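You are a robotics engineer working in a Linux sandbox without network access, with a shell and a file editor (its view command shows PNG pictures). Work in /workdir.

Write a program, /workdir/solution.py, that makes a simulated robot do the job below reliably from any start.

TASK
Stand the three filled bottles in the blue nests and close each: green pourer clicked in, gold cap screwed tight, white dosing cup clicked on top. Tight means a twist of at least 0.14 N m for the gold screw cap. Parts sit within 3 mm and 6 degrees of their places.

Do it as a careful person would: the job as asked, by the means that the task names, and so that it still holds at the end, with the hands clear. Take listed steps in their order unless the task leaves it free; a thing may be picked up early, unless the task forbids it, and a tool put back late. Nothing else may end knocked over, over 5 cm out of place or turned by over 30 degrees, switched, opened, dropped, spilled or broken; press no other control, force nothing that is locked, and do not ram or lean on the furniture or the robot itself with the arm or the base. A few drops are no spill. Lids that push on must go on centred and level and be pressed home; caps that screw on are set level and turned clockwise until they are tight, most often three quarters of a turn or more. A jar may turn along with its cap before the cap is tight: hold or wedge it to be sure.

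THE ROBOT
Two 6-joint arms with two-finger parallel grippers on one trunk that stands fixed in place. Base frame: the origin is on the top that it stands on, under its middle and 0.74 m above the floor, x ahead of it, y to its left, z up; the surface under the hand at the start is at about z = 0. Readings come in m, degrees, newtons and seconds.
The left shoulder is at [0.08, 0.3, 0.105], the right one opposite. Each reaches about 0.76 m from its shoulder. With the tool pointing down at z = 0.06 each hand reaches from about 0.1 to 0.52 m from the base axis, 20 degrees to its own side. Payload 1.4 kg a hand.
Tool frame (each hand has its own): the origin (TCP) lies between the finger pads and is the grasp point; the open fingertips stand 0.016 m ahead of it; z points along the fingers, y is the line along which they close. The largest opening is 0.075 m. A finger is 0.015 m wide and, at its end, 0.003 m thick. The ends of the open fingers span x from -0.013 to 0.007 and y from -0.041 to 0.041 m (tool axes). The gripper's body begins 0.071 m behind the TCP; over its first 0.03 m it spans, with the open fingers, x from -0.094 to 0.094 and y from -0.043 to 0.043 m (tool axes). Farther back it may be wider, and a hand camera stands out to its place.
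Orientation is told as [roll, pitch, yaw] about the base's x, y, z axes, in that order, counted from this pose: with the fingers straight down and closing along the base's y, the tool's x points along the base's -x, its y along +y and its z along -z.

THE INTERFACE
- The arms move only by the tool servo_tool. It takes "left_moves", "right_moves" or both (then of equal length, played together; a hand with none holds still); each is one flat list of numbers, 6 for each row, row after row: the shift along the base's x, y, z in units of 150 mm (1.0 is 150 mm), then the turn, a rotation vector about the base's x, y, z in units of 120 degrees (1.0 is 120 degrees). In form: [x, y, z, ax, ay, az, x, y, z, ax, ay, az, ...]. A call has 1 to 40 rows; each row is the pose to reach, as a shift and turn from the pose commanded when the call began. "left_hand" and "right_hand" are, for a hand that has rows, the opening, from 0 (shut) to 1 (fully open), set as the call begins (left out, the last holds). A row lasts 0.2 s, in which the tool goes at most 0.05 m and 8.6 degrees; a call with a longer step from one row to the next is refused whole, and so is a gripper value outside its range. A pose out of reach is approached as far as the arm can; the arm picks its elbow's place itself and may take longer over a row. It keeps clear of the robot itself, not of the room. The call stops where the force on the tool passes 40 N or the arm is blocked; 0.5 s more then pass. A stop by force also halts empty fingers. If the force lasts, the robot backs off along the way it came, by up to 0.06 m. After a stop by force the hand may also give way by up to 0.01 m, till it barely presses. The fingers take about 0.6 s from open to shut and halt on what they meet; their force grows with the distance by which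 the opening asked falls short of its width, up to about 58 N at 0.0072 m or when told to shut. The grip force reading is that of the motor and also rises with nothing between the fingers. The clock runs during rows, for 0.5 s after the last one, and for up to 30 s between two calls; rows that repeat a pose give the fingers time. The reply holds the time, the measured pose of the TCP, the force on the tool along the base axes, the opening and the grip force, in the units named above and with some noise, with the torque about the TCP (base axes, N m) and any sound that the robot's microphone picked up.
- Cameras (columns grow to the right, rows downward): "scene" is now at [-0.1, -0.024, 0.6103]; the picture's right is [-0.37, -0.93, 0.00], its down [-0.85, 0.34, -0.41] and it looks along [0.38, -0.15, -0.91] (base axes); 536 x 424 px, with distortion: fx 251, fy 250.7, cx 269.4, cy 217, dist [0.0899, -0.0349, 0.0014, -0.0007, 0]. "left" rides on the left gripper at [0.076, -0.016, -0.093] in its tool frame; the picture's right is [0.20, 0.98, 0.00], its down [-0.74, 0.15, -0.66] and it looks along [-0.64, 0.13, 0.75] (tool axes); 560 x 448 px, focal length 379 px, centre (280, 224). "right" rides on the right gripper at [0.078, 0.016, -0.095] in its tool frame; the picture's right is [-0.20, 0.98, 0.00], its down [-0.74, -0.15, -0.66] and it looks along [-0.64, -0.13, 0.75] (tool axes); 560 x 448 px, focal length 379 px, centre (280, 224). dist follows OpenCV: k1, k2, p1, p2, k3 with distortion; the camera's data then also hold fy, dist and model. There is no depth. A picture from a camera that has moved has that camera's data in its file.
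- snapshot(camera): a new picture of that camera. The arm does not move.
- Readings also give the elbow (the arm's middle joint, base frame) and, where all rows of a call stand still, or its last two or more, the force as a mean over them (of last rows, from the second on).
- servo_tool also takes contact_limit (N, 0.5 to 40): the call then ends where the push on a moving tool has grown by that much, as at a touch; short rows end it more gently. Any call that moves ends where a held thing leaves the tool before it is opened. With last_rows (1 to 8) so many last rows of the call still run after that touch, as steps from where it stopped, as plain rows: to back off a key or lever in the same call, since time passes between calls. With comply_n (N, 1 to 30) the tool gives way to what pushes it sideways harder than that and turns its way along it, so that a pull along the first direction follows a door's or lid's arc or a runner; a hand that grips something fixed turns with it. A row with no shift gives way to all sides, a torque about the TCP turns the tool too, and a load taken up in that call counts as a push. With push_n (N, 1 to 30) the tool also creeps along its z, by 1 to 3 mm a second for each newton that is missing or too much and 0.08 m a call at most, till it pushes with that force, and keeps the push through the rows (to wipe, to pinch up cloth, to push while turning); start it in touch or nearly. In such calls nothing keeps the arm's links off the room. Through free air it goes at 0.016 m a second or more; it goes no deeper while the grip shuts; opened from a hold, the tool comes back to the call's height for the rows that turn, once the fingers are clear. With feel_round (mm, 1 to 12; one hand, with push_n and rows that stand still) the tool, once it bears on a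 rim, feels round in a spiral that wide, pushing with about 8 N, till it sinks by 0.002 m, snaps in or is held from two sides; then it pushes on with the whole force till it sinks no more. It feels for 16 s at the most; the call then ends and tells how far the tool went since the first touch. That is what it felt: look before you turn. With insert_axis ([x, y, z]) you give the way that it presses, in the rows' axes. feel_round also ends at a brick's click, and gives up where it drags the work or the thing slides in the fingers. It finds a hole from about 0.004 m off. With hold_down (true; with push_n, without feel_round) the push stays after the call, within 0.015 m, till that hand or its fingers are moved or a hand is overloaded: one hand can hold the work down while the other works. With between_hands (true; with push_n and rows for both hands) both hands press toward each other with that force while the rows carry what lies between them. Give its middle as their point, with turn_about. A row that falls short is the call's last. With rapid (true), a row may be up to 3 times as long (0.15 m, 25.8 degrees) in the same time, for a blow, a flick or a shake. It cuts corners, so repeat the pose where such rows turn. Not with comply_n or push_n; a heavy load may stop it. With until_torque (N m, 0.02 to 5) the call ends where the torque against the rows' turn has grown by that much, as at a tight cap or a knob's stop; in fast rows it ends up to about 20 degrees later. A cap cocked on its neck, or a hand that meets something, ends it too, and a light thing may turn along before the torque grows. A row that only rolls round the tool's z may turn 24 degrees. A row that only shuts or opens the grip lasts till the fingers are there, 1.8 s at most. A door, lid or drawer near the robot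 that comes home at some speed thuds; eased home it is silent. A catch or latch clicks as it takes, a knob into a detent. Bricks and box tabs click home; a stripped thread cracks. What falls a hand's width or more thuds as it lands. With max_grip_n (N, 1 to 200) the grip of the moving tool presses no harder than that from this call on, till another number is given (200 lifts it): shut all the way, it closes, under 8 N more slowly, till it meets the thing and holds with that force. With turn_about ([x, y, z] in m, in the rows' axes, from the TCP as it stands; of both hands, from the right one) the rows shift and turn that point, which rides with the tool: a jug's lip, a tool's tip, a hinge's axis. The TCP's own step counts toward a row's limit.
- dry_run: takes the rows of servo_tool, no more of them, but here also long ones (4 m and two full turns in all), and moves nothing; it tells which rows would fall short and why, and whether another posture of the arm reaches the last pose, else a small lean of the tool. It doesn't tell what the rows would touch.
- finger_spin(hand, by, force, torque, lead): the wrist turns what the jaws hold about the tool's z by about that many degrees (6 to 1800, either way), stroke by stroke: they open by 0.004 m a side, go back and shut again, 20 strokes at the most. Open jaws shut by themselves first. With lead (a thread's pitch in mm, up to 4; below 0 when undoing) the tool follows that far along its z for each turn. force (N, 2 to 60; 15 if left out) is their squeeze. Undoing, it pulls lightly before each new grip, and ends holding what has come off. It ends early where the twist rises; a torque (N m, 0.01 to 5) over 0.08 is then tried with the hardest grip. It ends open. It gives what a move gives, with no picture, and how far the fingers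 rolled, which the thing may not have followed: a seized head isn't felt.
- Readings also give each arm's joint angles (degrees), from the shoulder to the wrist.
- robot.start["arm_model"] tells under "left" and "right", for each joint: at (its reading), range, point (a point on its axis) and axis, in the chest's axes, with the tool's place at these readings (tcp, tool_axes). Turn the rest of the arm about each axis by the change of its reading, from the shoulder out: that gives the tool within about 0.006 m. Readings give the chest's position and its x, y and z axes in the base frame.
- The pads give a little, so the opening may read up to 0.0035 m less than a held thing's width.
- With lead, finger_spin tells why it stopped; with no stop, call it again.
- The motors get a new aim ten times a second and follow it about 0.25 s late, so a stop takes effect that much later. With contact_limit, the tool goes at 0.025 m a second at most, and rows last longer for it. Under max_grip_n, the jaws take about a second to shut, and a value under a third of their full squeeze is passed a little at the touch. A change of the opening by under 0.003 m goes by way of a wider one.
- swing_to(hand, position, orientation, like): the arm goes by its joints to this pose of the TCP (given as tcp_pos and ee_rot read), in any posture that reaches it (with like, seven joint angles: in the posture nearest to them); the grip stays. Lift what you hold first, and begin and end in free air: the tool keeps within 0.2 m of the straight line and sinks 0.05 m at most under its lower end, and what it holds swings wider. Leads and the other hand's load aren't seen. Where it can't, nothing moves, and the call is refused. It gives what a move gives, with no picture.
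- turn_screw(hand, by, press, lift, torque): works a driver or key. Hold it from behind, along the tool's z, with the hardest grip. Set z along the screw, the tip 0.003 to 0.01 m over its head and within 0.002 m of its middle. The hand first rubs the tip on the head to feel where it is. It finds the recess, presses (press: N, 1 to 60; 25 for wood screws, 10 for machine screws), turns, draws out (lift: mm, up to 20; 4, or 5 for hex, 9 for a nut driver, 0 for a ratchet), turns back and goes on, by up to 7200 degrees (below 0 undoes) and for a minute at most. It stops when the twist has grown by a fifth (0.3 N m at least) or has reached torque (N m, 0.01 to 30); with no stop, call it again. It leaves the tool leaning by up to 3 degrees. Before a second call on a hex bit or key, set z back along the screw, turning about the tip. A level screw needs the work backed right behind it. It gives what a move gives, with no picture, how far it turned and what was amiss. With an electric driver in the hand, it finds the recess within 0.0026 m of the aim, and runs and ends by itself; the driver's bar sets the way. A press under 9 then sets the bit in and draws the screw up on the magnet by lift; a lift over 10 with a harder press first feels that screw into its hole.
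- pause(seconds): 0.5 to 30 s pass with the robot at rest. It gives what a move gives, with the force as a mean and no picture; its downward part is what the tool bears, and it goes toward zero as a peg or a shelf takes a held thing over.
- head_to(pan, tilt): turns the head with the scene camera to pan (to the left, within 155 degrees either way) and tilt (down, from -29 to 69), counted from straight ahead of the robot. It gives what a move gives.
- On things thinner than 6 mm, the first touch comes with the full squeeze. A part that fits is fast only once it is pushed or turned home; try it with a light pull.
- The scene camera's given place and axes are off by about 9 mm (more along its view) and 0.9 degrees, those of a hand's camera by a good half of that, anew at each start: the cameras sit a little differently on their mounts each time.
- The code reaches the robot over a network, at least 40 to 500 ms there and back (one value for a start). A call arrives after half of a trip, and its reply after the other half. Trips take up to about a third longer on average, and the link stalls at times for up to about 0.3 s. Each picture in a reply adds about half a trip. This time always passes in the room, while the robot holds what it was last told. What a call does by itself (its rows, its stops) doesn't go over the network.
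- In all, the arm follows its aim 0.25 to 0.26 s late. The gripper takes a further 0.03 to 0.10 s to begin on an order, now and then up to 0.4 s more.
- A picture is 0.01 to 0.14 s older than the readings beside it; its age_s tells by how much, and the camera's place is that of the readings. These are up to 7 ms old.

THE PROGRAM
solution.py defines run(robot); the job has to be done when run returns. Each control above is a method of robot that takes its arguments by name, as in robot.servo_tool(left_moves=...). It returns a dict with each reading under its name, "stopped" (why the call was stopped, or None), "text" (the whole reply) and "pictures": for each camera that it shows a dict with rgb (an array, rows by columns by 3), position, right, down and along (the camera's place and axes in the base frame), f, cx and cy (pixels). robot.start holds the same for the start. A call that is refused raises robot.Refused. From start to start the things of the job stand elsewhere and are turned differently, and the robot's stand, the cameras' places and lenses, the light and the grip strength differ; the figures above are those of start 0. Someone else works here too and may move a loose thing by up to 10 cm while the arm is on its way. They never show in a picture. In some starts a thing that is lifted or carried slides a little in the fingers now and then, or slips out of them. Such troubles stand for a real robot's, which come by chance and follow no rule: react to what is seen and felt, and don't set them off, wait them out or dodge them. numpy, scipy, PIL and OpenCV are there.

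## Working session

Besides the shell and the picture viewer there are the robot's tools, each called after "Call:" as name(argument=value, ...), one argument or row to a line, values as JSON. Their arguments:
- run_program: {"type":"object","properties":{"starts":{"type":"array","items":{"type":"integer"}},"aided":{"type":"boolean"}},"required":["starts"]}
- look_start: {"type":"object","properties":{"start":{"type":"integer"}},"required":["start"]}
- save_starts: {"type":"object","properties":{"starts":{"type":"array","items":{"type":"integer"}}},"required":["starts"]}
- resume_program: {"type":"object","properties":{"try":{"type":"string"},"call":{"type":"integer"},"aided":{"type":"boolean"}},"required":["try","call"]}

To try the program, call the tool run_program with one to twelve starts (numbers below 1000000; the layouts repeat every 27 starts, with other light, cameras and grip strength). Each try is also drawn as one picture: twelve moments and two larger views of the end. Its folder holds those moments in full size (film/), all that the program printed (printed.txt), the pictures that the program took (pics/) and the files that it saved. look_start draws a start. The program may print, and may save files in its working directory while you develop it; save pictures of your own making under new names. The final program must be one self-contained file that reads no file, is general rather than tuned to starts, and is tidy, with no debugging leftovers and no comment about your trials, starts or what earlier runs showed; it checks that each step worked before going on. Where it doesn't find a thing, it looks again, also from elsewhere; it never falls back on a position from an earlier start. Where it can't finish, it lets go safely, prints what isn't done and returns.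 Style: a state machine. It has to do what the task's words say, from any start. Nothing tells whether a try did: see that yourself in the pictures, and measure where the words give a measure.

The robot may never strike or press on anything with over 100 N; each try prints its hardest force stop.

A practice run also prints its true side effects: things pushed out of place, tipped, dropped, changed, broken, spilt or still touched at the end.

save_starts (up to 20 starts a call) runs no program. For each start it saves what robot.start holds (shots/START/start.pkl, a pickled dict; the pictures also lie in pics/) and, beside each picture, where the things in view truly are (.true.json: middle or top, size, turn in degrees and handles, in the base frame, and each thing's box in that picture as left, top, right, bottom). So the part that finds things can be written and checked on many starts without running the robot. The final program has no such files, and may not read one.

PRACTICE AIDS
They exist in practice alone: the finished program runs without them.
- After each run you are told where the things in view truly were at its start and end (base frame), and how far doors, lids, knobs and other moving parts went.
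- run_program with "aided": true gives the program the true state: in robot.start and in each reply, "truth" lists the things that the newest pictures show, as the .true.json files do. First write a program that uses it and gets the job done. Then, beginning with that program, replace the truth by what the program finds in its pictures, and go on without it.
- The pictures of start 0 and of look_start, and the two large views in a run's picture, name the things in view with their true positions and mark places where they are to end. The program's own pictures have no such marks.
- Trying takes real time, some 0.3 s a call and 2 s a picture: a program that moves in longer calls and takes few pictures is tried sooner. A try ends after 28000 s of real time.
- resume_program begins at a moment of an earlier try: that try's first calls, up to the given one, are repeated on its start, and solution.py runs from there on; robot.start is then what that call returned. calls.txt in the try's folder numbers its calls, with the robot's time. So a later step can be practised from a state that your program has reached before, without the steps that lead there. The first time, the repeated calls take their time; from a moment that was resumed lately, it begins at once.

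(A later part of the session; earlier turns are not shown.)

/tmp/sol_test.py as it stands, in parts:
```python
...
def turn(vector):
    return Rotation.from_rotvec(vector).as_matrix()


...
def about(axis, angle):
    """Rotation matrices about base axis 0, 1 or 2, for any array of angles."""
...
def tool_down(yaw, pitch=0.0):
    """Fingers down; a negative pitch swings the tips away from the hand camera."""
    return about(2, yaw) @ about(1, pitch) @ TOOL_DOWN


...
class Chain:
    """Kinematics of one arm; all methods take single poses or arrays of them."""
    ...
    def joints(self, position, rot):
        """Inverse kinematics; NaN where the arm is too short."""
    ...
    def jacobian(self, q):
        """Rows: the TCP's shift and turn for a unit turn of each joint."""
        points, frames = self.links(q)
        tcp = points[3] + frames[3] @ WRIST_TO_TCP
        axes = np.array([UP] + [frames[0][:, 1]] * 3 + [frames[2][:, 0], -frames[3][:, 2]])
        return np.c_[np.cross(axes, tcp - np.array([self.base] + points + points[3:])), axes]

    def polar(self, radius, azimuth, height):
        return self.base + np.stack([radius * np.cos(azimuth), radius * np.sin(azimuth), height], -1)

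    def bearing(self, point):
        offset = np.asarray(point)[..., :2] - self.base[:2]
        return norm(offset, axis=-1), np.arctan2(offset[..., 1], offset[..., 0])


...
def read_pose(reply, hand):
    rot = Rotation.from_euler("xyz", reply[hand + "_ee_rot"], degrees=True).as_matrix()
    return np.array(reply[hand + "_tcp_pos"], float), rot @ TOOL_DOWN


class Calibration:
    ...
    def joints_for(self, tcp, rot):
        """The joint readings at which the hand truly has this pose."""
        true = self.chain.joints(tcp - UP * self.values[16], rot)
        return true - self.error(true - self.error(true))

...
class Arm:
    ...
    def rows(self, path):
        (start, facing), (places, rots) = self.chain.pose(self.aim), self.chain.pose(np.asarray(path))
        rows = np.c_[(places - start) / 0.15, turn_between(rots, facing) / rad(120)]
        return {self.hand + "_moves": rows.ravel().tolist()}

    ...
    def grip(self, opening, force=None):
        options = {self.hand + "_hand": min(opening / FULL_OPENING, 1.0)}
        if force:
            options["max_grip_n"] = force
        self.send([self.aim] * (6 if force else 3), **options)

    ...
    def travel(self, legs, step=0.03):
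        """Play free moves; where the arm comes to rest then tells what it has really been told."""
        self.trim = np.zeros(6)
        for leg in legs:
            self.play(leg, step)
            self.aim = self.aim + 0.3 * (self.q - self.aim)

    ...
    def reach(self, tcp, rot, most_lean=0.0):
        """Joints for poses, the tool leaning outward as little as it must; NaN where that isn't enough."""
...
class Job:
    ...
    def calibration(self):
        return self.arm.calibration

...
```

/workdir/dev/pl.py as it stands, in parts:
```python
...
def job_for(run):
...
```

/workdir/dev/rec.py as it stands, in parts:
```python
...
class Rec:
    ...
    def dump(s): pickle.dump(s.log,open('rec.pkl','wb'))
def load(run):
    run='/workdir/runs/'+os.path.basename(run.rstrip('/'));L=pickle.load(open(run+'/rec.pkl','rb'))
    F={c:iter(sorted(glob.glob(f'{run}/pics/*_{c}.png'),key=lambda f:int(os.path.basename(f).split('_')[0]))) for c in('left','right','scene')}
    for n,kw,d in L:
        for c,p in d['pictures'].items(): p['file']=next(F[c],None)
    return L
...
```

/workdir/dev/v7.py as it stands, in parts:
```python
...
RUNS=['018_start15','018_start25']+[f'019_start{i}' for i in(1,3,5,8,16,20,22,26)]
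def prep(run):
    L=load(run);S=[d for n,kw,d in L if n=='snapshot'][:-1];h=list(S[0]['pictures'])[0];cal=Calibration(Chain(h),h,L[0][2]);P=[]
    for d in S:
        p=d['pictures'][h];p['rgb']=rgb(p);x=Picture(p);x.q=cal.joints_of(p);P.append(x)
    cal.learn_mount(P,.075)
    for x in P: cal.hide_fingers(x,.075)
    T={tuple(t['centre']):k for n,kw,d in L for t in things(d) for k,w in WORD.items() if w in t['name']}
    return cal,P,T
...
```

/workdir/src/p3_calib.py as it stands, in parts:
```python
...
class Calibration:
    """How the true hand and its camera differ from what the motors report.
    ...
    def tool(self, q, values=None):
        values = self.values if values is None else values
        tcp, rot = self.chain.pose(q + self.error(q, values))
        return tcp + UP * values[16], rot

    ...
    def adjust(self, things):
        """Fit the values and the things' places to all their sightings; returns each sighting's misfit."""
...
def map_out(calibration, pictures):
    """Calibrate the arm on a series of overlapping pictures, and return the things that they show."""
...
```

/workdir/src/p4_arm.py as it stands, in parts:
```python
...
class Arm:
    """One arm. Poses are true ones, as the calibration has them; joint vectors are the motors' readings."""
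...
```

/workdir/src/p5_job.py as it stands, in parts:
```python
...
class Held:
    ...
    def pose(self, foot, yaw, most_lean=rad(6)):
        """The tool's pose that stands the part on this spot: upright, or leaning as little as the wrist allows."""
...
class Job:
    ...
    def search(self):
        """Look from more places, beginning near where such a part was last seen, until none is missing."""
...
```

```bash
cd /workdir; cat dev/rec.py; cat > /tmp/a.py <<'E'
import sys;sys.path[:0]=['/workdir/dev','/workdir/src']
import pickle,numpy as np
from p5_job import *
np.set_printoptions(precision=1,suppress=True,linewidth=200)
log=pickle.load(open(sys.argv[1]+'/rec.pkl','rb'))
ch=Chain(sys.argv[4] if sys.argv[4:] else 'right');h='right' if ch.side<0 else 'left'
for i in range(int(sys.argv[2]),int(sys.argv[3])+1):
    n,kw,d=log[i]
    if n=='snapshot':continue
    t=d.get('text','')
    s=''
    if h+'_tcp_pos' in d:
        q=ch.joints(*read_pose(d,h));s=f"q{deg(q)} r{ch.bearing(d[h+'_tcp_pos'])[0]:.3f} z{d[h+'_tcp_pos'][2]:.3f}"
    ex=' | '.join(l for l in t.split('\n') if not re.match(r'(time_s|left_|right_|chest|head)',l))
    print(i,n,len(kw.get(h+'_moves',[]))//6,s,ex[:330])
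E
cp /tmp/a.py dev/calls.py; python dev/calls.py runs/025_start15 666 712
```

```text
"""Practice-only recorder: wraps the robot, logs calls and replies (pictures stay in pics/)."""
import pickle,copy,json,glob,os,cv2,numpy as np
def strip(d):
    d=dict(d);d['pictures']={c:{k:v for k,v in p.items() if k!='rgb'} for c,p in d.get('pictures',{}).items()};return d
class Rec:
    def __init__(s,robot): s._r=robot;s.start=robot.start;s.Refused=robot.Refused;s.log=[('start',{},strip(robot.start))]
    def __getattr__(s,n):
        def f(**kw):
            try: d=getattr(s._r,n)(**kw)
            except s.Refused as e: s.log.append((n,kw,dict(refused=str(e),pictures={})));raise
            s.log.append((n,kw,strip(d)));return d
        return f
    def dump(s): pickle.dump(s.log,open('rec.pkl','wb'))
def load(run):
    run='/workdir/runs/'+os.path.basename(run.rstrip('/'));L=pickle.load(open(run+'/rec.pkl','rb'))
    F={c:iter(sorted(glob.glob(f'{run}/pics/*_{c}.png'),key=lambda f:int(os.path.basename(f).split('_')[0]))) for c in('left','right','scene')}
    for n,kw,d in L:
        for c,p in d['pictures'].items(): p['file']=next(F[c],None)
    return L
def rgb(p): return cv2.imread(p['file'])[...,::-1].copy()
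def things(d):
    t=d.get('truth') or [];return t['things'] if isinstance(t,dict) else t
667 dry_run 33  every row is in reach
668 dry_run 22  right hand would fall short: row 16, 17, 18, 19, 20, 21, 22 (row 16: the arm would meet the robot's body; short by 0.006 m and 3.0 degrees; no clear posture reaches the last pose from here)
669 dry_run 10  every row is in reach
670 dry_run 10  every row is in reach
671 dry_run 33  every row is in reach
672 dry_run 10  every row is in reach
673 servo_tool 14 q[ 35.7 -31.1  38.9  -9.7   0.7   8.6] r0.099 z0.116 right joints allow a turn about the tool's z of: [120.0, -100.0]
674 servo_tool 6 q[ 35.6 -31.2  38.9  -9.8   0.7   8.8] r0.099 z0.116 right joints allow a turn about the tool's z of: [120.0, -100.0]
675 servo_tool 8 q[ 36.5 -31.1  38.9  -9.8   0.6   8.1] r0.099 z0.116 right hand out of reach, approached as far as the arm can: row 2 (row 2: the arm would meet the robot's body; short by 0.007 m and 1.0 degrees) | right joints allow a turn about the tool's z of: [120.0, -100.0]
676 servo_tool 2 q[ 36.5 -31.2  38.9  -9.8   0.6   8.1] r0.099 z0.116 right joints allow a turn about the tool's z of: [120.0, -100.0]
677 servo_tool 3 q[ 36.5 -31.2  38.9  -9.8   0.6   8.1] r0.099 z0.116 right joints allow a turn about the tool's z of: [110.0, -100.0]
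678 servo_tool 5 q[ 36.4 -31.4  31.3  -3.9   1.1   8. ] r0.101 z0.148 right joints allow a turn about the tool's z of: [60.0, -40.0]
679 servo_tool 2 q[ 36.6 -31.3  31.2  -4.1   1.2   7.8] r0.102 z0.148 right joints allow a turn about the tool's z of: [70.0, -50.0]
681 servo_tool 7 q[ 35.8 -31.1  38.7 -10.1   1.4   8.6] r0.102 z0.116 right joints allow a turn about the tool's z of: [120.0, -100.0]
682 servo_tool 2 q[ 35.8 -30.9  39.1 -10.3   0.7   9. ] r0.101 z0.114 right joints allow a turn about the tool's z of: [120.0, -100.0]
683 dry_run 21  every row is in reach
684 dry_run 20  right hand would fall short: row 1, 2, 3, 14, 15, 16, 17, 18, 19, 20 (row 1: the arm would meet the robot's body; short by 0.012 m and 1.0 degrees; no clear posture reaches the last pose from here)
685 dry_run 24  right hand would fall short: row 24 (row 24: the arm would meet the robot's body; short by 0.001 m and 6.0 degrees; no clear posture reaches the last pose from here)
686 dry_run 22  right hand would fall short: row 1, 2, 3, 4, 5, 6, 7, 8, 9, 10, 11, 12, 13, 14, 15, 16, 17, 18, 19, 20, 21, 22 (row 1: the arm would meet the robot's body; short by 0.012 m and 1.0 degrees; no clear posture reaches the last pose from here)
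687 dry_run 21  every row is in reach
688 dry_run 9  right hand would fall short: row 1, 2, 3, 4, 5, 6, 7, 8, 9 (row 1: the arm would meet the robot's body; short by 0.049 m and 9.0 degrees; no clear posture reaches the last pose from here)
689 dry_run 24  right hand would fall short: row 24 (row 24: the arm would meet the robot's body; short by 0.001 m and 6.0 degrees; no clear posture reaches the last pose from here)
690 dry_run 22  right hand would fall short: row 1, 2 (row 1: the arm would meet the robot's body; short by 0.049 m and 9.0 degrees; another posture of the arm reaches the last pose)
691 dry_run 21  every row is in reach
692 dry_run 21  every row is in reach
693 dry_run 24  right hand would fall short: row 24 (row 24: the arm would meet the robot's body; short by 0.001 m and 6.0 degrees; no clear posture reaches the last pose from here)
694 dry_run 13  right hand would fall short: row 5, 6, 7, 8, 9, 10, 11, 12, 13 (row 5: the arm would meet the robot's body; short by 0.007 m and 5.0 degrees; no clear posture reaches the last pose from here)
695 servo_tool 14 q[ 55.5 -35.   41.   -8.3   0.4  54.2] r0.108 z0.114 right joints allow a turn about the tool's z of: [190.0, -40.0]
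696 servo_tool 6 q[ 55.6 -35.2  41.   -7.8   0.6  54.2] r0.106 z0.114 right joints allow a turn about the tool's z of: [190.0, -50.0]
697 servo_tool 11 q[ 50.3 -30.2  39.2  -7.5   2.5  59.5] r0.114 z0.113 right joints allow a turn about the tool's z of: [210.0, -50.0]
699 servo_tool 38 q[ 25.9 -30.3  39.1 -10.6   3.5  10.1] r0.103 z0.113 right joints allow a turn about the tool's z of: [150.0, -100.0]
701 servo_tool 8 q[ 29.2 -30.4  38.9 -10.7   2.2   7.1] r0.103 z0.114 right hand out of reach, approached as far as the arm can: row 4 (row 4: the arm would meet the robot's body; short by 0.006 m and 1.0 degrees) | right joints allow a turn about the tool's z of: [0.0, -110.0]
702 servo_tool 3 q[ 29.3 -30.1  39.6 -11.5  -1.    6.9] r0.104 z0.111 right joints allow a turn about the tool's z of: [0.0, -100.0]
704 servo_tool 16 q[ 29.3 -30.1  39.6 -11.5  -1.    6.9] r0.104 z0.111 right hand out of reach, approached as far as the arm can: row 1 (row 1: the arm would meet the robot's body; short by 0.004 m and 1.0 degrees) | right joints allow a turn about the tool's z of: [0.0, -100.0]
705 servo_tool 2 q[ 29.3 -30.1  39.6 -11.5  -1.    6.9] r0.104 z0.111 right joints allow a turn about the tool's z of: [0.0, -100.0]
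706 servo_tool 3 q[ 29.2 -30.3  40.5 -12.4  -1.5   7. ] r0.105 z0.107 right joints allow a turn about the tool's z of: [0.0, -90.0]
707 servo_tool 6 q[ 29.  -29.3  31.5  -5.5  -3.5   7.7] r0.110 z0.144 right joints allow a turn about the tool's z of: [100.0, -60.0]
708 servo_tool 3 q[ 28.7 -29.1  32.   -6.9  -5.9   8.7] r0.115 z0.142 right joints allow a turn about the tool's z of: [120.0, -80.0]
710 servo_tool 7 q[ 31.6 -32.   35.4  -9.3  -5.8   6.4] r0.111 z0.132 right hand out of reach, approached as far as the arm can: row 6 (row 6: the arm would meet the robot's body; short by 0.004 m and 0.0 degrees) | right joints allow a turn about the tool's z of: [120.0, -100.0]
711 servo_tool 2 q[ 31.7 -32.   35.4  -9.3  -5.9   6.4] r0.111 z0.132 right joints allow a turn about the tool's z of: [120.0, -100.0]
712 servo_tool 3 q[ 31.6 -32.   35.4  -9.3  -5.9   6.4] r0.111 z0.132 right joints allow a turn about the tool's z of: [120.0, -100.0]
```

```bash
cd /workdir; cat > dev/e10.py <<'E'
import sys;sys.path[:0]=['/workdir/dev','/workdir/src']
from p5_job import *
import pickle
def run(robot):
    arm=Arm(robot,'right');ch=arm.chain
    az0=deg(ch.bearing(arm.pose[0])[1])
    V=lambda r,a,z,t=0,p=0:arm.reach(ch.polar(r,rad(a),z),tool_down(rad(a+t),rad(p)),rad(12))
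    arm.travel([[V(.25,az0,.15)],[V(.19,az0,.165)],[V(.19,0,.165)]])
    arm.grip(.042)
    out=[]
    for pitch,roll in ((0,0),(6,0),(-6,0),(0,5),(0,-5)):
      for z in ((.035,.055,.075,.095,.11,.125,.14,.155) if pitch==roll==0 else (.095,.113)):
        line=[]
        for t in range(-120,121,15):
            rot=tool_down(rad(t),rad(pitch))@about(0,rad(roll))
            rs=np.r_[.19,.19,.17,np.arange(.15,.059,-.0025)];zs=np.r_[.15,np.full(len(rs)-1,z)]
            q=ch.joints(ch.polar(rs,0*rs,zs),rot)
            ok=np.all(np.abs(q[:,5:])<rad(119),1)&(q[:,3]<rad(-2.2))
            ok[:3]=True
            n=int(np.cumprod(ok).sum())
            try: text=robot.dry_run(**arm.rows(q[:n]))['text']
            except robot.Refused as e: text='REF '+str(e)
            m=re.search(r"fall short: rows? (\d+)",text)
            k=int(m[1])-1 if m else n
            out.append((pitch,roll,z,t,q[:n],k,text))
            line.append(f"{rs[k-1]*1e3:4.0f}"+('b' if m and 'body' in text else 'x' if m else 'l' if n<len(rs) else ' '))
        print(pitch,roll,f'{z:.3f}',''.join(line))
    pickle.dump(out,open('self.pkl','wb'))
E
cat > solution.py <<'E'
import sys;sys.path[:0]=['/workdir/dev']
from e10 import run
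E
for r in 018_start25 019_start25 024_start8; do ls -d runs/$r 2>/dev/null; done; grep -h "align" runs/024_start8/trace.txt | grep -o " r 0\.[0-9]*" | sort | uniq -c | head -20; cat dev/pl.py
```

```text
runs/018_start25
runs/024_start8
      3  r 0.104
      2  r 0.105
      7  r 0.106
      5  r 0.107
      1  r 0.108
      1  r 0.109
      4  r 0.174
      2  r 0.175
      3  r 0.176
"""offline job with a surveyed map and a robot that accepts everything"""
from v7 import *
import p5_job as J
from p5_job import *
J.trace=lambda *a:None
def job_for(run):
    fn=f'/tmp/map_{run}.pkl'
    if not os.path.exists(fn):
        cal,P,T=prep(run);th=map_out(cal,P)
        for t in th:t.fits=[None]*len(t.fits)
        pickle.dump((cal,th),open(fn,'wb'))
    cal,th=pickle.load(open(fn,'rb'))
    class R:start=load(run)[0][2]
    R.start['pictures']['scene']['rgb']=rgb(R.start['pictures']['scene'])
    j=Job(R);j.arm.calibration=cal;j.things=th;j.nests=[t for t in th if t.kind=='nest'];j.arm.q=j.view(j.arm,.2,0,.17,0,0);return j
if __name__=='__main__':
  for run in('018_start15','019_start16'):
    j=job_for(run);j.part=BOTTLE
    for t in j.loose('bottle'):
        W=j.grasps(t);r,az=j.arm.chain.bearing(t.foot);print(run,t.foot,'r',r.round(3),len(W))
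        pl=j.planner(.06,without=t)
        print('  gaps',[(k,int(1e3*pl.clearance(j.column(t.foot,az+rad(k),0)))) for k in range(-105,106,15)])
        print('  route',[(int(deg(y-az)),int(deg(p)),j.planner(.06).route(j.column(t.foot,y,p)[0]) is not None) for c,y,p in sorted(W)[:6]])
```

Call:
run_program(
  starts=[15],
)

```text
start 15: the program ran to its end; ended at 38 s after 276 calls; force stops 0; side effects: none; picture: runs/026_start15/film.png
truly, at the start (base frame, m): filled amber bottle middle [0.162, -0.018, 0.047], turned -84.0 degrees; filled amber bottle middle [0.047, 0.116, 0.047], turned -105.0 degrees; filled amber bottle middle [-0.055, -0.099, 0.047], turned -59.0 degrees; green pourer middle [0.119, -0.526, 0.013], turned 171.0 degrees; gold screw cap middle [0.184, -0.535, 0.016], turned 171.0 degrees; white dosing cup middle [0.249, -0.545, 0.017], turned 171.0 degrees; green pourer middle [0.109, -0.591, 0.013], turned 171.0 degrees; gold screw cap middle [0.174, -0.601, 0.016], turned 171.0 degrees; white dosing cup middle [0.239, -0.611, 0.017], turned 171.0 degrees; green pourer middle [0.099, -0.656, 0.013], turned 171.0 degrees; gold screw cap middle [0.164, -0.666, 0.016], turned 171.0 degrees; white dosing cup middle [0.23, -0.676, 0.017], turned 171.0 degrees; grey closure tray middle [0.174, -0.601, 0.006], turned -99.0 degrees
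truly, at the end (base frame, m): filled amber bottle middle [0.162, -0.018, 0.047], turned -84.0 degrees; filled amber bottle middle [0.047, 0.116, 0.047], turned -105.0 degrees; filled amber bottle middle [-0.055, -0.099, 0.047], turned -59.0 degrees; white dosing cup middle [0.249, -0.545, 0.017], turned 171.0 degrees; green pourer middle [0.109, -0.591, 0.013], turned 171.0 degrees; green pourer middle [0.099, -0.656, 0.013], turned 171.0 degrees; leaflet middle [0.412, -0.16, 0.133], turned -100.0 degrees; grey closure tray middle [0.174, -0.601, 0.006], turned -99.0 degrees
0 0 0.035  132b 120b 115b 112b 107b  97b  85b 127b 170b 170b 170b 115b 107b 112b 112b 117b 132b
0 0 0.055  130b 117b 112b 112b 107b  97b  85b 110b 148b 150b 142b 110b 107b 110b 110b 115b 130b
0 0 0.075  122b 107b 105b 105b 102b  95b  85b  75b 130b 132b 122b  95b 100b 105b 102b 107b 122b
0 0 0.095  112b 102b  97b  97b  95b  90b  82b  75b 107b 110b  95b  90b  95b  95b  95b 100b 112b
0 0 0.110  102l  97b  92b  92b  92b  90b  82b  77b  92b  95b  82b  87b  90b  90b  90b  95b 102l
0 0 0.125  122l 110l  97l  90b  90b  87b  82b  75b  70b  77b  82b  87b  90b  87l  97l 110l 122l
0 0 0.140  145l 135l 122l 110l 102l  95l  90l  87l  85l  87l  90l  95l 102l 110l 122l 135l 145l
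0 0 0.155  190x 170l 170l 140l 130l 122l 117l 115l 112l 115l 117l 122l 130l 140l 170l 170l 190x
6 0 0.095  115b 102b  95b  95b  92b  90b  82b  75b  97b 102b  92b  87b  92b  92b  92b 100b 115b
6 0 0.113  102l  95b  90b  90b  92b  90b  85b  77b  82b  87b  85b  87b  90b  87b  87b  92l 102l
-6 0 0.095  107b 100b  97b 100b  97b  92b  85b  77b 117b 120b 100b  92b  97b  97b  95b 100b 107b
-6 0 0.113  117l 100l  92b  95b  92b  87b  82b  75b  95b  97b  82b  87b  92b  92b  92b 100l 117l
0 5 0.095   60x  97b  95b  95b  92b  90b  82b  75b  92b 115b 107b  92b  97b  97b  97b 105b 117b
0 5 0.113   60x 105l  92l  92b  92b  90b  82b  75b  72b 100b  90b  87b  90b  87b  90b  95b 102b
0 -5 0.095  117b 107b 100b 100b  97b  92b  85b  85b 112b 102b  82b  90b  92b  92b  92b  97b  60x
0 -5 0.113  105b  97b  92b  92b  92b  87b  82b  77b  95b  82b  82b  90b  92b  90b  92l 105l  60x
```

```bash
cd /workdir/dev; export OMP_NUM_THREADS=1; cat > /tmp/b.py <<'E'
import sys;sys.path[:0]=['/workdir/dev','/workdir/src']
from pl import *
import glob
np.set_printoptions(precision=1,suppress=True,linewidth=200)
for d in sorted(glob.glob('/workdir/runs/01[89]_*')):
    run=os.path.basename(d)
    try: j=job_for(run)
    except Exception as e: print(run,e);continue
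    ch=j.arm.chain;o=[]
    for z in(.058,.113):
        q=j.calibration.joints_for(ch.polar(.099,rad(30),z),tool_down(rad(30-25*-ch.side)));p,R=ch.pose(q)
        o.append((ch.bearing(p)[0]*1e3-99,(p[2]-z)*1e3))
    print(run,'nests r',np.array([ch.bearing(n.foot)[0] for n in j.nests])*1e3,'x',j.nests[0].foot[0].round(3),'dr,dz',np.array(o).ravel(),deg(j.calibration.values[:6]))
E
python /tmp/b.py
```

```text
018_start15 nests r [170.8  93.2  90.5] x 0.138 dr,dz [6.2 1.1 5.1 1.1] [ 0.   0.5 -0.1  1.5 -0.9 -4.3]
018_start25 nests r [180.  111.2 111.9] x 0.159 dr,dz [-5.7 -0.9 -5.4 -0.9] [ 0.   0.6 -0.7 -0.9  1.6  4.3]
019_start1 nests r [236.5 161.4 126.6] x 0.186 dr,dz [5.8 1.2 5.  1.3] [ 0.   0.1  0.3  1.1 -0.   1.6]
019_start16 nests r [172.4  99.4  99.6] x 0.145 dr,dz [8.  1.4 8.  1.5] [ 0.  -0.7  0.6  1.4 -1.2  0.7]
019_start20 nests r [243.8 171.6 139.8] x 0.201 dr,dz [-5.3 -0.3 -5.6 -0.3] [ 0.   0.1 -0.8 -0.8  0.   2. ]
019_start22 nests r [246.4 175.2 143.8] x 0.206 dr,dz [-8.5 -1.  -8.5 -1. ] [ 0.   0.1 -1.1 -1.  -1.5 -2.6]
019_start26 nests r [239.7 161.9 122.7] x 0.181 dr,dz [10.7  0.5  9.7  0.6] [-0.  -0.1  0.5  2.2  2.7 -3.2]
019_start3 nests r [243.4 168.3 132.8] x 0.192 dr,dz [-0.3 -1.3 -0.9 -1.3] [ 0.   0.7 -1.   1.1  0.8 -4.2]
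019_start5 nests r [210.7 154.6 154.1] x 0.207 dr,dz [-11.2  -0.1 -10.9  -0.1] [ 0.  -0.1 -0.8 -1.9  0.8  1.8]
019_start8 nests r [175.  105.2 106.2] x 0.156 dr,dz [1.7 1.1 1.7 1.1] [ 0.  -0.3  0.3  0.  -2.1 -1. ]
```

```bash
cd /workdir/dev; cat v7.py; cat replay.py | head -60; cat o1.py
```

```text
import sys,time,pickle;sys.path[:0]=['/workdir/src']
from p3_calib import *
from rec import *
from multiprocessing import Pool
np.set_printoptions(precision=2,suppress=True,linewidth=170)
WORD=dict(bottle='amber',pourer='pourer',cap='gold',cup='dosing')
RUNS=['018_start15','018_start25']+[f'019_start{i}' for i in(1,3,5,8,16,20,22,26)]
def prep(run):
    L=load(run);S=[d for n,kw,d in L if n=='snapshot'][:-1];h=list(S[0]['pictures'])[0];cal=Calibration(Chain(h),h,L[0][2]);P=[]
    for d in S:
        p=d['pictures'][h];p['rgb']=rgb(p);x=Picture(p);x.q=cal.joints_of(p);P.append(x)
    cal.learn_mount(P,.075)
    for x in P: cal.hide_fingers(x,.075)
    T={tuple(t['centre']):k for n,kw,d in L for t in things(d) for k,w in WORD.items() if w in t['name']}
    return cal,P,T
def one(run):
    cal,P,T=prep(run);t0=time.time();th=map_out(cal,P);r=cal.adjust(th);o=f'{run} t={time.time()-t0:.0f} n={len(r)} res {np.percentile(r,[50,90,100])} off {deg(cal.values[1:13])} {cal.values[13:]*1e3}\n  '
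    dz={k:[] for k in SHAPES}
    for t in sorted(th,key=lambda t:t.kind):
        c=[np.array(x[:2]) for x,k in T.items() if k==t.kind];e=min((t.foot[:2]-x for x in c),key=norm) if c else t.foot[:2]
        o+=f'{t.kind[:3]}{len(t.fits)}({e[0]*1e3:.0f},{e[1]*1e3:.0f},{t.foot[2]*1e3:.0f}) '
        for f in t.fits:
            pl,ax=cal.camera(f.picture.q);dz[t.kind].append((norm(f.middle)/norm(t.foot+UP*t.shape.middle-pl)-1)*100)
    return o+'\n   depth% '+' '.join(f'{k} {np.median(v):.1f}+-{np.std(v):.1f}' for k,v in dz.items())
if __name__=='__main__':
    for o in Pool(2).map(one,sys.argv[1:] or RUNS):print(o)
"""Replays a recorded run against the present code (only valid while the calls are the same)."""
import sys,pickle,copy;sys.path[:0]=['/workdir/src']
import p5_job as J
from p5_job import *
from rec import *
class Done(BaseException):pass
class Fake:
    class Refused(Exception):pass
    def __init__(s,run,upto=1e9):
        s.L=load(run);s.i=0;s.upto=min(upto,len(s.L)-1);s.start=s.get(0)
    def get(s,i):
        d=s.L[i][2]
        for p in d['pictures'].values():p['rgb']=rgb(p)
        return d
    def __getattr__(s,n):
        def f(**kw):
            s.i+=1
            if s.i>s.upto or s.L[s.i][0]!=n:print('end at',s.i,n);raise Done
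            if 'refused' in s.L[s.i][2]:raise s.Refused()
            return s.get(s.i)
        return f
if __name__=='__main__':
    R=Fake(sys.argv[1]);E=[];last=[None];snap=Arm.snapshot
    def sn(s): last[0]=snap(s);return last[0]
    Arm.snapshot=sn
    def trace(job,what,*a):
        if what=='turned' and R.L[R.i+1][0]=='snapshot':R.i+=1
        if what in('grasp','gripped','target','mounted','align'):
            p=last[0];E.append(dict(i=R.i,what=what,kind=job.part.kind,rgb=p.rgb.astype(np.uint8),q=p.q,op=job.arm.opening,cal=copy.deepcopy(job.calibration),
              foot=job.held.foot if what=='align' else a[0].foot,axis=job.held.axis if what=='align' else a[0].axis,truth=things(R.L[R.i][2]),nest=job.nest and job.nest.foot,held=job.held and (job.held.foot,job.held.axis),expect=a[1] if what[0]=='g' else None))
    J.trace=trace
    try:J.run(R)
    except Done:pass
    pickle.dump(E,open('ev_'+sys.argv[1]+'.pkl','wb'));print(len(E))
import sys,pickle,copy;sys.path[:0]=['/workdir/src']
from p3_calib import *
from rec import *
np.set_printoptions(precision=2,suppress=True,linewidth=200)
def pic(e):
    x=Picture(dict(rgb=e['rgb'],f=e.get('f',379.3),cx=280,cy=224));x.q=e['q'];e['cal'].hide_fingers(x,e['op']);return x
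def tile(x,sh,foot,axis,txt,size=400,draw=True,im=None):
    pts=outline(x,sh,foot,axis)[0];uv=x.project(pts);c=(uv.min(0)+uv.max(0))/2;h=int(np.ptp(uv,axis=0).max()/2+18)
    im=x.rgb.astype(np.uint8).copy() if im is None else im;im=cv2.resize(cv2.getRectSubPix(im,(2*h,2*h),tuple(c-.5)),(size,size),interpolation=cv2.INTER_CUBIC)
    for u,s in zip(uv[::2],x.shows(uv[::2])):
        if draw:cv2.circle(im,tuple((((u-c+h)*size/2/h-.5)*8).astype(int)),8,(255,0,0) if s else (255,255,0),-1,cv2.LINE_AA,3)
    cv2.putText(im,txt,(3,14),0,.5,(255,0,255),1);return im
def sheet(T,cols=4):
    while len(T)%cols:T.append(T[0]*0)
    cv2.imwrite('m2.png',np.vstack([np.hstack(T[i:i+cols]) for i in range(0,len(T),cols)])[...,::-1])
```

```bash
cd /workdir/dev; export OMP_NUM_THREADS=1; cat > v8.py <<'E'
from v7 import *
import p3_calib as C
orig=C.Calibration.tip_errors
def one(run):
    fn=f'/tmp/full_{run}.pkl'
    cal,P,T=prep(run);th=map_out(cal,P);o=run
    for sig in(1,.004,.002):
        def te(s,values):
            q=s.chain.joints(s.chain.polar(np.array([.12,.2,.35]),np.zeros(3),np.array([.11,.16,.05])),tool_down(0))
            return np.r_[orig(s,values),((s.tool(q,values)[0]-s.chain.pose(q)[0])/sig/3**.5).ravel()]
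        C.Calibration.tip_errors=te
        for k in range(2):r=cal.adjust(th)
        E=[]
        for t in th:
            c=[np.array(x[:2]) for x,k in T.items() if k==t.kind]
            if c:
                e=min((t.foot[:2]-x for x in c),key=norm)
                if norm(e)<.025:E.append(e@about(2,cal.chain.bearing(t.foot)[1])[:2,:2])
        E=np.array(E)*1e3
        o+=f'\n  sig {sig} chi {np.sum(np.log1p(r**2/9)*9):.0f} n{len(r)} rad/tan mean{E.mean(0)} sd{E.std(0)} off{deg(cal.values[1:13]).round(1)} {(cal.values[13:]*1e3).round(1)}'
    C.Calibration.tip_errors=orig
    return o
if __name__=='__main__':
    for o in Pool(2).map(one,sys.argv[1:] or RUNS):print(o)
E
python v8.py 2>&1 | sed 's/  */ /g'
```

```text
018_start15
 sig 1 chi 173 n72 rad/tan mean[-0.87 -6.01] sd[5.41 6.11] off[ 0.5 -0.1 1.5 -0.9 -4.3 -1.5 0.1 0.1 -0.7 0.2 -0.2 -0.1] [ 8.3 1.8 5.6 -0.4]
 sig 0.004 chi 173 n72 rad/tan mean[-0.81 -6.03] sd[5.41 6.11] off[ 0.5 -0.1 1.6 -0.9 -4.3 -1.5 0.1 0.1 -0.7 0.2 -0.2 -0.1] [ 8.3 1.8 5.6 -0.5]
 sig 0.002 chi 173 n72 rad/tan mean[-0.66 -6.1 ] sd[5.4 6.1] off[ 0.6 -0.3 1.7 -0.9 -4.3 -1.4 0. 0.3 -0.6 0.2 -0.2 -0.1] [ 8.3 1.8 5.6 -1. ]
018_start25
 sig 1 chi 100 n69 rad/tan mean[2.45 0.88] sd[1.26 3.18] off[ 0.6 -0.7 -0.9 1.6 4.3 0.5 0.1 0.1 -0.8 0.5 0.2 -0.2] [-5.2 -0.1 5.9 -0.7]
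 sig 0.004 chi 100 n69 rad/tan mean[2.41 0.87] sd[1.26 3.18] off[ 0.6 -0.6 -0.9 1.6 4.3 0.4 0.1 0. -0.9 0.5 0.2 -0.2] [-5.2 -0.1 5.9 -0.5]
 sig 0.002 chi 101 n69 rad/tan mean[2.3 0.85] sd[1.26 3.18] off[ 0.5 -0.4 -1. 1.6 4.3 0.3 0.2 -0.1 -0.9 0.5 0.2 -0.2] [-5.2 -0.1 6. 0. ]
019_start1
 sig 1 chi 98 n61 rad/tan mean[-3.85 -6.04] sd[2.54 6.46] off[ 0.1 0.3 1.1 -0. 1.6 -0.9 0. 0. -1.1 0.2 0.3 -0.3] [-0.1 2.3 3.7 -0.2]
 sig 0.004 chi 98 n61 rad/tan mean[-3.81 -6.03] sd[2.54 6.45] off[ 0.1 0.2 1.1 -0. 1.6 -0.9 0. 0.1 -1.1 0.2 0.3 -0.3] [-0.1 2.3 3.7 -0.4]
 sig 0.002 chi 98 n61 rad/tan mean[-3.7 -5.99] sd[2.54 6.43] off[ 0.2 0. 1.2 -0. 1.6 -0.9 -0. 0.2 -1. 0.2 0.3 -0.3] [-0.1 2.3 3.6 -0.8]
019_start3
 sig 1 chi 156 n82 rad/tan mean[-1.37 -0.54] sd[3.62 2.33] off[ 0.7 -1. 1.1 0.8 -4.2 -1.8 0.1 0.2 -0.2 0.2 -0.1 0.4] [ 4.1 6.7 -6. -0.9]
 sig 0.004 chi 157 n82 rad/tan mean[-1.38 -0.58] sd[3.62 2.33] off[ 0.8 -1. 1.1 0.8 -4.2 -1.8 0.1 0.2 -0.2 0.2 -0.1 0.4] [ 4.1 6.7 -6. -0.8]
 sig 0.002 chi 157 n82 rad/tan mean[-1.4 -0.69] sd[3.61 2.32] off[ 0.8 -1. 1. 0.8 -4.2 -1.6 0. 0.1 -0.2 0.2 -0.1 0.4] [ 4.1 6.7 -6. -0.8]
019_start5
 sig 1 chi 152 n68 rad/tan mean[4.05 4.74] sd[2.25 8.64] off[-0.1 -0.8 -1.9 0.8 1.8 -1.2 0.1 0.1 0. -0.1 0.6 -0.2] [ 2.1 2.8 -3.9 -0.9]
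 sig 0.004 chi 153 n68 rad/tan mean[3.91 4.75] sd[2.24 8.63] off[-0.1 -0.7 -2. 0.8 1.9 -1. 0. -0.1 -0. -0.1 0.6 -0.2] [ 2.1 2.8 -3.9 -0.5]
 sig 0.002 chi 155 n68 rad/tan mean[3.55 4.76] sd[2.22 8.6 ] off[-0.2 -0.1 -2.3 0.9 1.9 -0.7 -0.1 -0.4 -0.2 -0.1 0.6 -0.2] [ 2.2 2.9 -3.8 0.5]
019_start8
 sig 1 chi 133 n67 rad/tan mean[-1.93 -4.83] sd[1.4 0.95] off[-0.3 0.3 0. -2.1 -1. -0.1 -0. -0. -0.8 0.2 -0.4 0.3] [-7.6 0.8 10.2 0.1]
 sig 0.004 chi 133 n67 rad/tan mean[-1.92 -4.79] sd[1.4 0.95] off[-0.3 0.2 0. -2.1 -1. -0.1 -0. 0. -0.8 0.2 -0.4 0.3] [-7.6 0.8 10.1 0. ]
 sig 0.002 chi 132 n67 rad/tan mean[-1.89 -4.7 ] sd[1.4 0.95] off[-0.3 0.2 0. -2.1 -1. -0.1 -0. 0. -0.8 0.2 -0.4 0.2] [-7.6 0.8 10.1 -0. ]
019_start16
 sig 1 chi 225 n75 rad/tan mean[-5.02 0.91] sd[2.08 6.9 ] off[-0.7 0.6 1.4 -1.2 0.7 -0.2 -0. 0.2 -1.2 -0.4 -0.3 0.2] [-7.7 2.5 1.6 -1.2]
 sig 0.004 chi 225 n75 rad/tan mean[-4.92 0.95] sd[2.08 6.89] off[-0.6 0.5 1.5 -1.2 0.7 -0.2 -0. 0.2 -1.2 -0.4 -0.3 0.2] [-7.7 2.5 1.6 -1.4]
 sig 0.002 chi 224 n75 rad/tan mean[-4.64 1.08] sd[2.09 6.86] off[-0.5 0.2 1.7 -1.2 0.7 -0.1 -0. 0.4 -1.2 -0.4 -0.3 0.2] [-7.7 2.5 1.5 -2.1]
019_start20
 sig 1 chi 101 n72 rad/tan mean[ 3.69 -0.98] sd[0.96 3.97] off[ 0.1 -0.8 -0.8 0. 2. -2. 0.1 0.1 -0.1 0.1 -0.3 -0.2] [ 1.8 0.1 -2.1 -0.4]
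 sig 0.004 chi 102 n72 rad/tan mean[ 3.62 -0.96] sd[0.96 3.96] off[ 0.1 -0.7 -0.8 0. 2. -1.8 0.1 0. -0.2 0.1 -0.3 -0.2] [ 1.8 0.1 -2.1 -0.2]
 sig 0.002 chi 104 n72 rad/tan mean[ 3.45 -0.91] sd[0.95 3.93] off[ 0.1 -0.4 -1. 0. 2. -1.4 -0.1 -0.2 -0.4 0.1 -0.4 -0.2] [ 1.8 0.1 -2. 0.4]
019_start22
 sig 1 chi 120 n70 rad/tan mean[4.59 0.71] sd[1.48 7.02] off[ 0.1 -1.1 -1. -1.5 -2.6 -1.9 0. 0. -0.2 0.4 -0.1 0.3] [ 3.1 6.6 -9.4 -0.2]
 sig 0.004 chi 121 n70 rad/tan mean[4.49 0.75] sd[1.48 7.01] off[ 0.1 -0.9 -1.1 -1.5 -2.5 -1.7 -0. -0.1 -0.2 0.4 -0.1 0.3] [ 3.2 6.6 -9.4 0.1]
 sig 0.002 chi 124 n70 rad/tan mean[4.23 0.86] sd[1.49 6.98] off[ 0.1 -0.5 -1.3 -1.5 -2.5 -1.2 -0.2 -0.5 -0.4 0.4 -0.2 0.3] [ 3.2 6.7 -9.3 0.8]
019_start26
 sig 1 chi 205 n95 rad/tan mean[-7.55 1.34] sd[7.44 8.68] off[-0.1 0.5 2.2 2.7 -3.2 -1.2 0. 0. -1. -0.6 -0.5 -0.1] [4.4 0.6 1.5 0.3]
 sig 0.004 chi 204 n95 rad/tan mean[-7.49 1.26] sd[7.42 8.67] off[-0.1 0.4 2.3 2.7 -3.2 -1.2 -0. 0.1 -1. -0.6 -0.5 -0.1] [4.4 0.6 1.4 0. ]
 sig 0.002 chi 205 n95 rad/tan mean[-7.31 1.04] sd[7.39 8.64] off[ 0.1 0. 2.5 2.7 -3.2 -1.2 -0.1 0.3 -0.9 -0.7 -0.5 -0.1] [ 4.4 0.6 1.4 -0.8]
```

```bash
cd /workdir/dev; cat > pics.py <<'E'
"""pics.py RUN call call ... -> m2.png (the pictures taken at or just before these calls)"""
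import sys
from rec import *
L=load(sys.argv[1]);T=[]
for c in map(int,sys.argv[2:]):
    while not L[c][2].get('pictures') or L[c][1].get('peek') and False:c-=1
    p=list(L[c][2]['pictures'].values())[-1];im=cv2.imread(p['file']);cv2.putText(im,str(c),(3,18),0,.7,(255,0,255),2);T.append(im)
cols=min(len(T),3)
while len(T)%cols:T.append(T[0]*0)
cv2.imwrite('m2.png',np.vstack([np.hstack(T[i:i+cols]) for i in range(0,len(T),cols)]))
E
python pics.py 025_start15 55 65 70 101 153 165; python calls.py ../runs/025_start15 55 70 | cut -c1-200; python - <<'E'
import sys;sys.path[:0]=['/workdir/src']
from p5_job import *
from rec import *
L=load('025_start22');d=L[5][2]
print(d['text'][:900]);print(deg(Chain('right').joints(*read_pose(d,'right'))))
E
```

```text
56 servo_tool 8 q[ 70.7  15.2  -1.7 -15.7   1.3   4.9] r0.307 z0.119 right joints allow a turn about the tool's z of: [130.0, -110.0]
57 dry_run 13  right hand would fall short: row 13 (row 13: the arm would meet the robot's body; short by 0.025 m and 0.0 degrees; no clear posture reaches the last pose from here; it does with the to
58 dry_run 13  right hand would fall short: row 12, 13 (row 12: the arm would meet the robot's body; short by 0.025 m and 6.0 degrees; no clear posture reaches the last pose from here; it does with th
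59 dry_run 13  right hand would fall short: row 13 (row 13: the arm would meet the robot's body; short by 0.011 m and 0.0 degrees; no clear posture reaches the last pose from here; it does with the to
60 dry_run 13  right hand would fall short: row 12, 13 (row 12: the arm would meet the robot's body; short by 0.033 m and 5.0 degrees; no clear posture reaches the last pose from here; it does with th
61 dry_run 13  every row is in reach
62 servo_tool 9 q[ 61.   -6.1  15.8 -12.3   0.9   4.1] r0.211 z0.143 right joints allow a turn about the tool's z of: [130.0, -120.0]
63 servo_tool 23 q[-32.4 -33.4  32.6  -3.9   1.1 -15.2] r0.097 z0.146 right joints allow a turn about the tool's z of: [30.0, -80.0]
64 servo_tool 5 q[-39.9 -33.   41.6 -10.8   0.5 -17.4] r0.096 z0.108 right joints allow a turn about the tool's z of: [40.0, -10.0]
66 servo_tool 3 q[-42.5 -32.3  41.6 -11.    1.6 -15.5] r0.096 z0.107 right joints allow a turn about the tool's z of: [80.0, -10.0]
67 servo_tool 3 q[-43.5 -31.6  41.6 -11.3   1.8 -14.7] r0.098 z0.106 right joints allow a turn about the tool's z of: [80.0, -10.0]
68 servo_tool 2 q[-42.7 -31.6  41.6 -11.4   1.4 -15. ] r0.098 z0.105 right joints allow a turn about the tool's z of: [70.0, -10.0]
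69 servo_tool 2 q[-43.  -31.8  41.7 -11.4   1.5 -14.9] r0.098 z0.105 right joints allow a turn about the tool's z of: [50.0, -10.0]
time_s: 13.6
left_tcp_pos: [0.1089, 0.4849, 0.1663]
left_ee_rot: [0.2, -0.3, 74.7]
left_wrist_force: [0.2, 0.4, 1.1]
left_wrist_torque: [0.0, 0.01, 0.01]
left_opening: 0.0752
left_gripper_force: 0.1
left_joint angles: [-74.9, -7.6, 0.0, 102.3, 85.1, 90.2, -0.2]
left_elbow: [0.0551, 0.2883, 0.367]
right_tcp_pos: [0.0658, -0.4925, 0.1654]
right_ee_rot: [-0.1, -0.2, -88.4]
right_wrist_force: [0.6, -1.0, 0.6]
right_wrist_torque: [-0.04, 0.02, 0.01]
right_opening: 0.0749
right_gripper_force: 0.1
right_joint angles: [-88.2, -7.3, 0.0, 102.2, 84.9, 90.1, 0.2]
right_elbow: [0.0599, -0.2866, 0.3683]
left joints allow a turn about the tool's z of: [110.0, -110.0]
chest position: [0.0, -0.0001, 0.105]
chest axes: [[1.0, 0.0, 0.0], [0.0, 1.0, 0.0], [0.0, 0.0, 1.0]]
[-88.2269291   -7.28476163  12.1780357   -5.0929711   -0.10060367
  -0.17307011]
```

View /workdir/dev/m2.png

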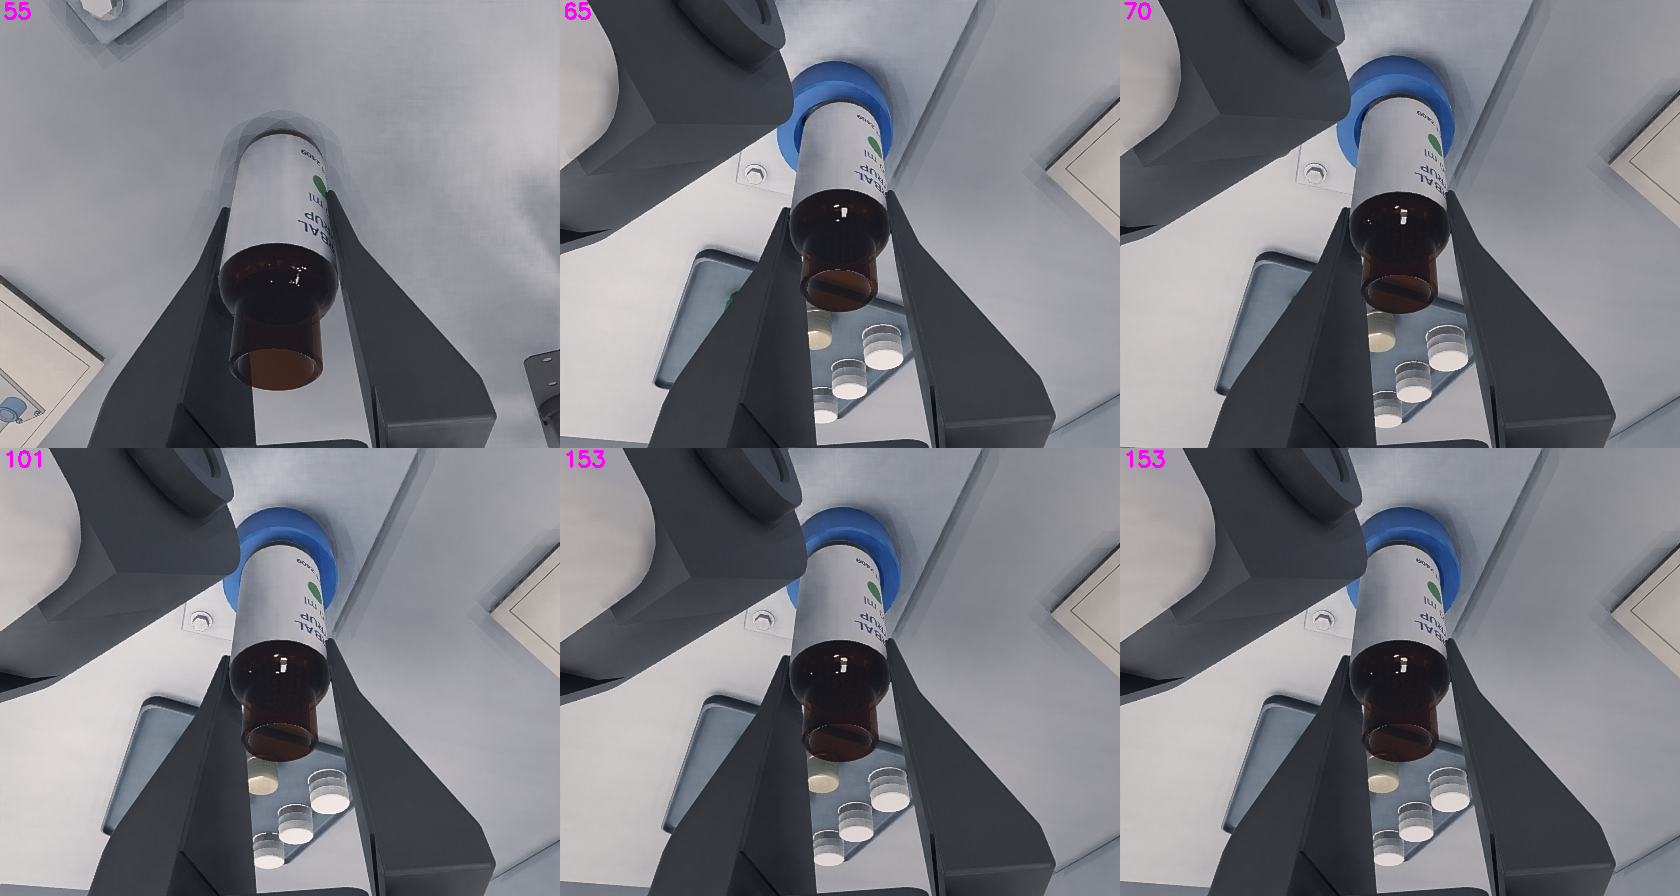

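```bash
cd /workdir/dev; cat > /tmp/c.py <<'E'
import sys;sys.path[:0]=['/workdir/src','/workdir/dev']
from p5_job import *
from rec import *
np.set_printoptions(precision=1,suppress=True,linewidth=200)
for run,h in(('025_start16','left'),('025_start22','right'),('025_start15','right')):
    L=load(run);ch=Chain(h);p,R=read_pose(L[0][2],h);E=[];F=[]
    for i,(n,kw,d) in enumerate(L):
        if n!='servo_tool' or h+'_moves' not in kw:continue
        row=np.array(kw[h+'_moves'][-6:]);p=p+row[:3]*.15;R=turn(row[3:]*rad(120))@R
        q=ch.joints(*read_pose(d,h));w=np.r_[d[h+'_wrist_force'],d[h+'_wrist_torque']]
        est=q-ch.jacobian(q)@w/JOINT_STIFFNESS
        if d['stopped']: p,R=read_pose(d,h);print(i,'stop',(ch.pose(est)[0]-p)*1e3,w);continue
        if 'out of reach' in d['text']:print(i,'short',(ch.pose(est)[0]-p)*1e3,(ch.pose(q)[0]-p)*1e3,d['text'].count('row'));p,R=ch.pose(est);continue
        E.append(np.r_[ch.pose(est)[0]-p,ch.pose(q)[0]-p]*1e3);F.append(norm(w[:3]))
    E,F=np.array(E),np.array(F)
    for m in(F<4,F>=4):print(run,m.sum(),'est',E[m,:3].mean(0),E[m,:3].std(0),'plain',E[m,3:].mean(0),E[m,3:].std(0))
E
python /tmp/c.py
```

```text
374 stop [ 2.9 -2.8 -0.3] [-0.1  0.8  0.1 -0.1  0.1  0. ]
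499 stop [-2.4 -3.3 -0.4] [ 0.5  1.   0.7 -0.   0.1 -0. ]
593 stop [ 7.5 -5.3  0.6] [-1.2  0.5 -0.4  0.   0.1  0. ]
025_start16 404 est [ 0.3 -0.7 -0.9] [4.5 5.  1.6] plain [ 0.9 -0.9 -0.9] [2.1 1.7 1.7]
025_start16 70 est [ 0.3 -2.1 -0.1] [ 9.3 13.6  3.2] plain [-5.9 -1.7  9.3] [19.8 19.5  6.1]
368 stop [-5.3  2.8 -0.1] [ 1.4 -0.9  1.   0.   0.1  0. ]
463 stop [ 0.1  3.7 -0.2] [ 0.4 -0.6  0.2 -0.1  0.   0.1]
556 stop [-6.   0.7  0.1] [ 1.6 -0.6  0.3  0.   0.   0. ]
025_start22 406 est [-0.6  1.4 -1.2] [4.9 5.4 1.6] plain [-0.1  1.6 -1.2] [1.9 2.3 1.7]
025_start22 54 est [ 0.9  1.4 -0.6] [ 8.7 11.7  4.9] plain [ 3.8 -3.7 11.4] [24.8 18.7  8.1]
529 stop [ 4.3 -4.3  1.4] [-0.5  0.7 -2.   0.1  0.  -0. ]
675 short [ 28.5 -42.6  10.1] [ 32.1 -42.9  11.6] 2
701 short [  1.8 -14.9  -0. ] [ 7.4 -2.9  2.1] 2
704 short [20.3 -7.9 -4.6] [16.5 -4.  -2.1] 2
710 short [-4.5 -5.   1.7] [ 15.5 -11.3  20.2] 2
716 short [25.8 -5.9 15. ] [ 37.2 -20.9  36.1] 2
722 short [-1.4 -3.8 10.6] [ 0.9 -6.  10.9] 2
828 stop [ 0.2  5.4 -0.5] [ 0.1 -0.5  0.5 -0.1 -0.   0.1]
025_start15 502 est [ 0.4  0.5 -0.4] [4.1 4.7 2. ] plain [ 0.5  0.5 -0.6] [2.1 2.  2. ]
025_start15 90 est [ 0.1 -1.4 -0.2] [5.5 7.9 2.4] plain [ 0.8  2.2 11.1] [13.5 13.   6.5]
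```

```bash
cd /workdir/dev; python - <<'E'
import pickle,glob,re,collections
S=set()
for f in sorted(glob.glob('/workdir/runs/*/rec.pkl')):
    try:L=pickle.load(open(f,'rb'))
    except: continue
    for n,kw,d in L:
        if n=='servo_tool' and 'out of reach' in d.get('text',''):
            l=[x for x in d['text'].split('\n') if 'out of reach' in x][0]
            h='left' if 'left_moves' in kw else 'right'
            if 'body' not in l or re.search(r'row \d+, ',l): print(f[14:25],len(kw[h+'_moves'])//6,l[:220])
E
grep -h "align" ../runs/02[2-5]*/trace.txt | grep -oE "T\[[a-z]+ .*tilt[0-9]+" | sed -E 's/T\[([a-z]+) .*tilt/\1 /' | sort | uniq -c | tr '\n' ';'; python pics.py 025_start22 188 193 216
```

```text
024_start8/ 4 right hand out of reach, approached as far as the arm can: row 3 (row 3: joint 4 at its end (1 is at the shoulder); short by 0.009 m and 3.0 degrees)
024_start8/ 2 right hand out of reach, approached as far as the arm can: row 1 (row 1: joint 4 at its end (1 is at the shoulder); short by 0.004 m and 1.0 degrees)
024_start8/ 2 right hand out of reach, approached as far as the arm can: row 1 (row 1: joint 4 at its end (1 is at the shoulder); short by 0.006 m and 1.0 degrees)
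     28 amber 0;     48 amber 1;      4 amber 2;      1 amber 3;      2 amber 4;     13 amber 5;      1 amber 6;      9 dosing 0;     24 dosing 1;      6 dosing 2;     24 gold 0;     34 gold 1;      3 gold 2;      6 gold 3;     13 pourer 0;     52 pourer 1;      7 pourer 2;      2 pourer 3;
```

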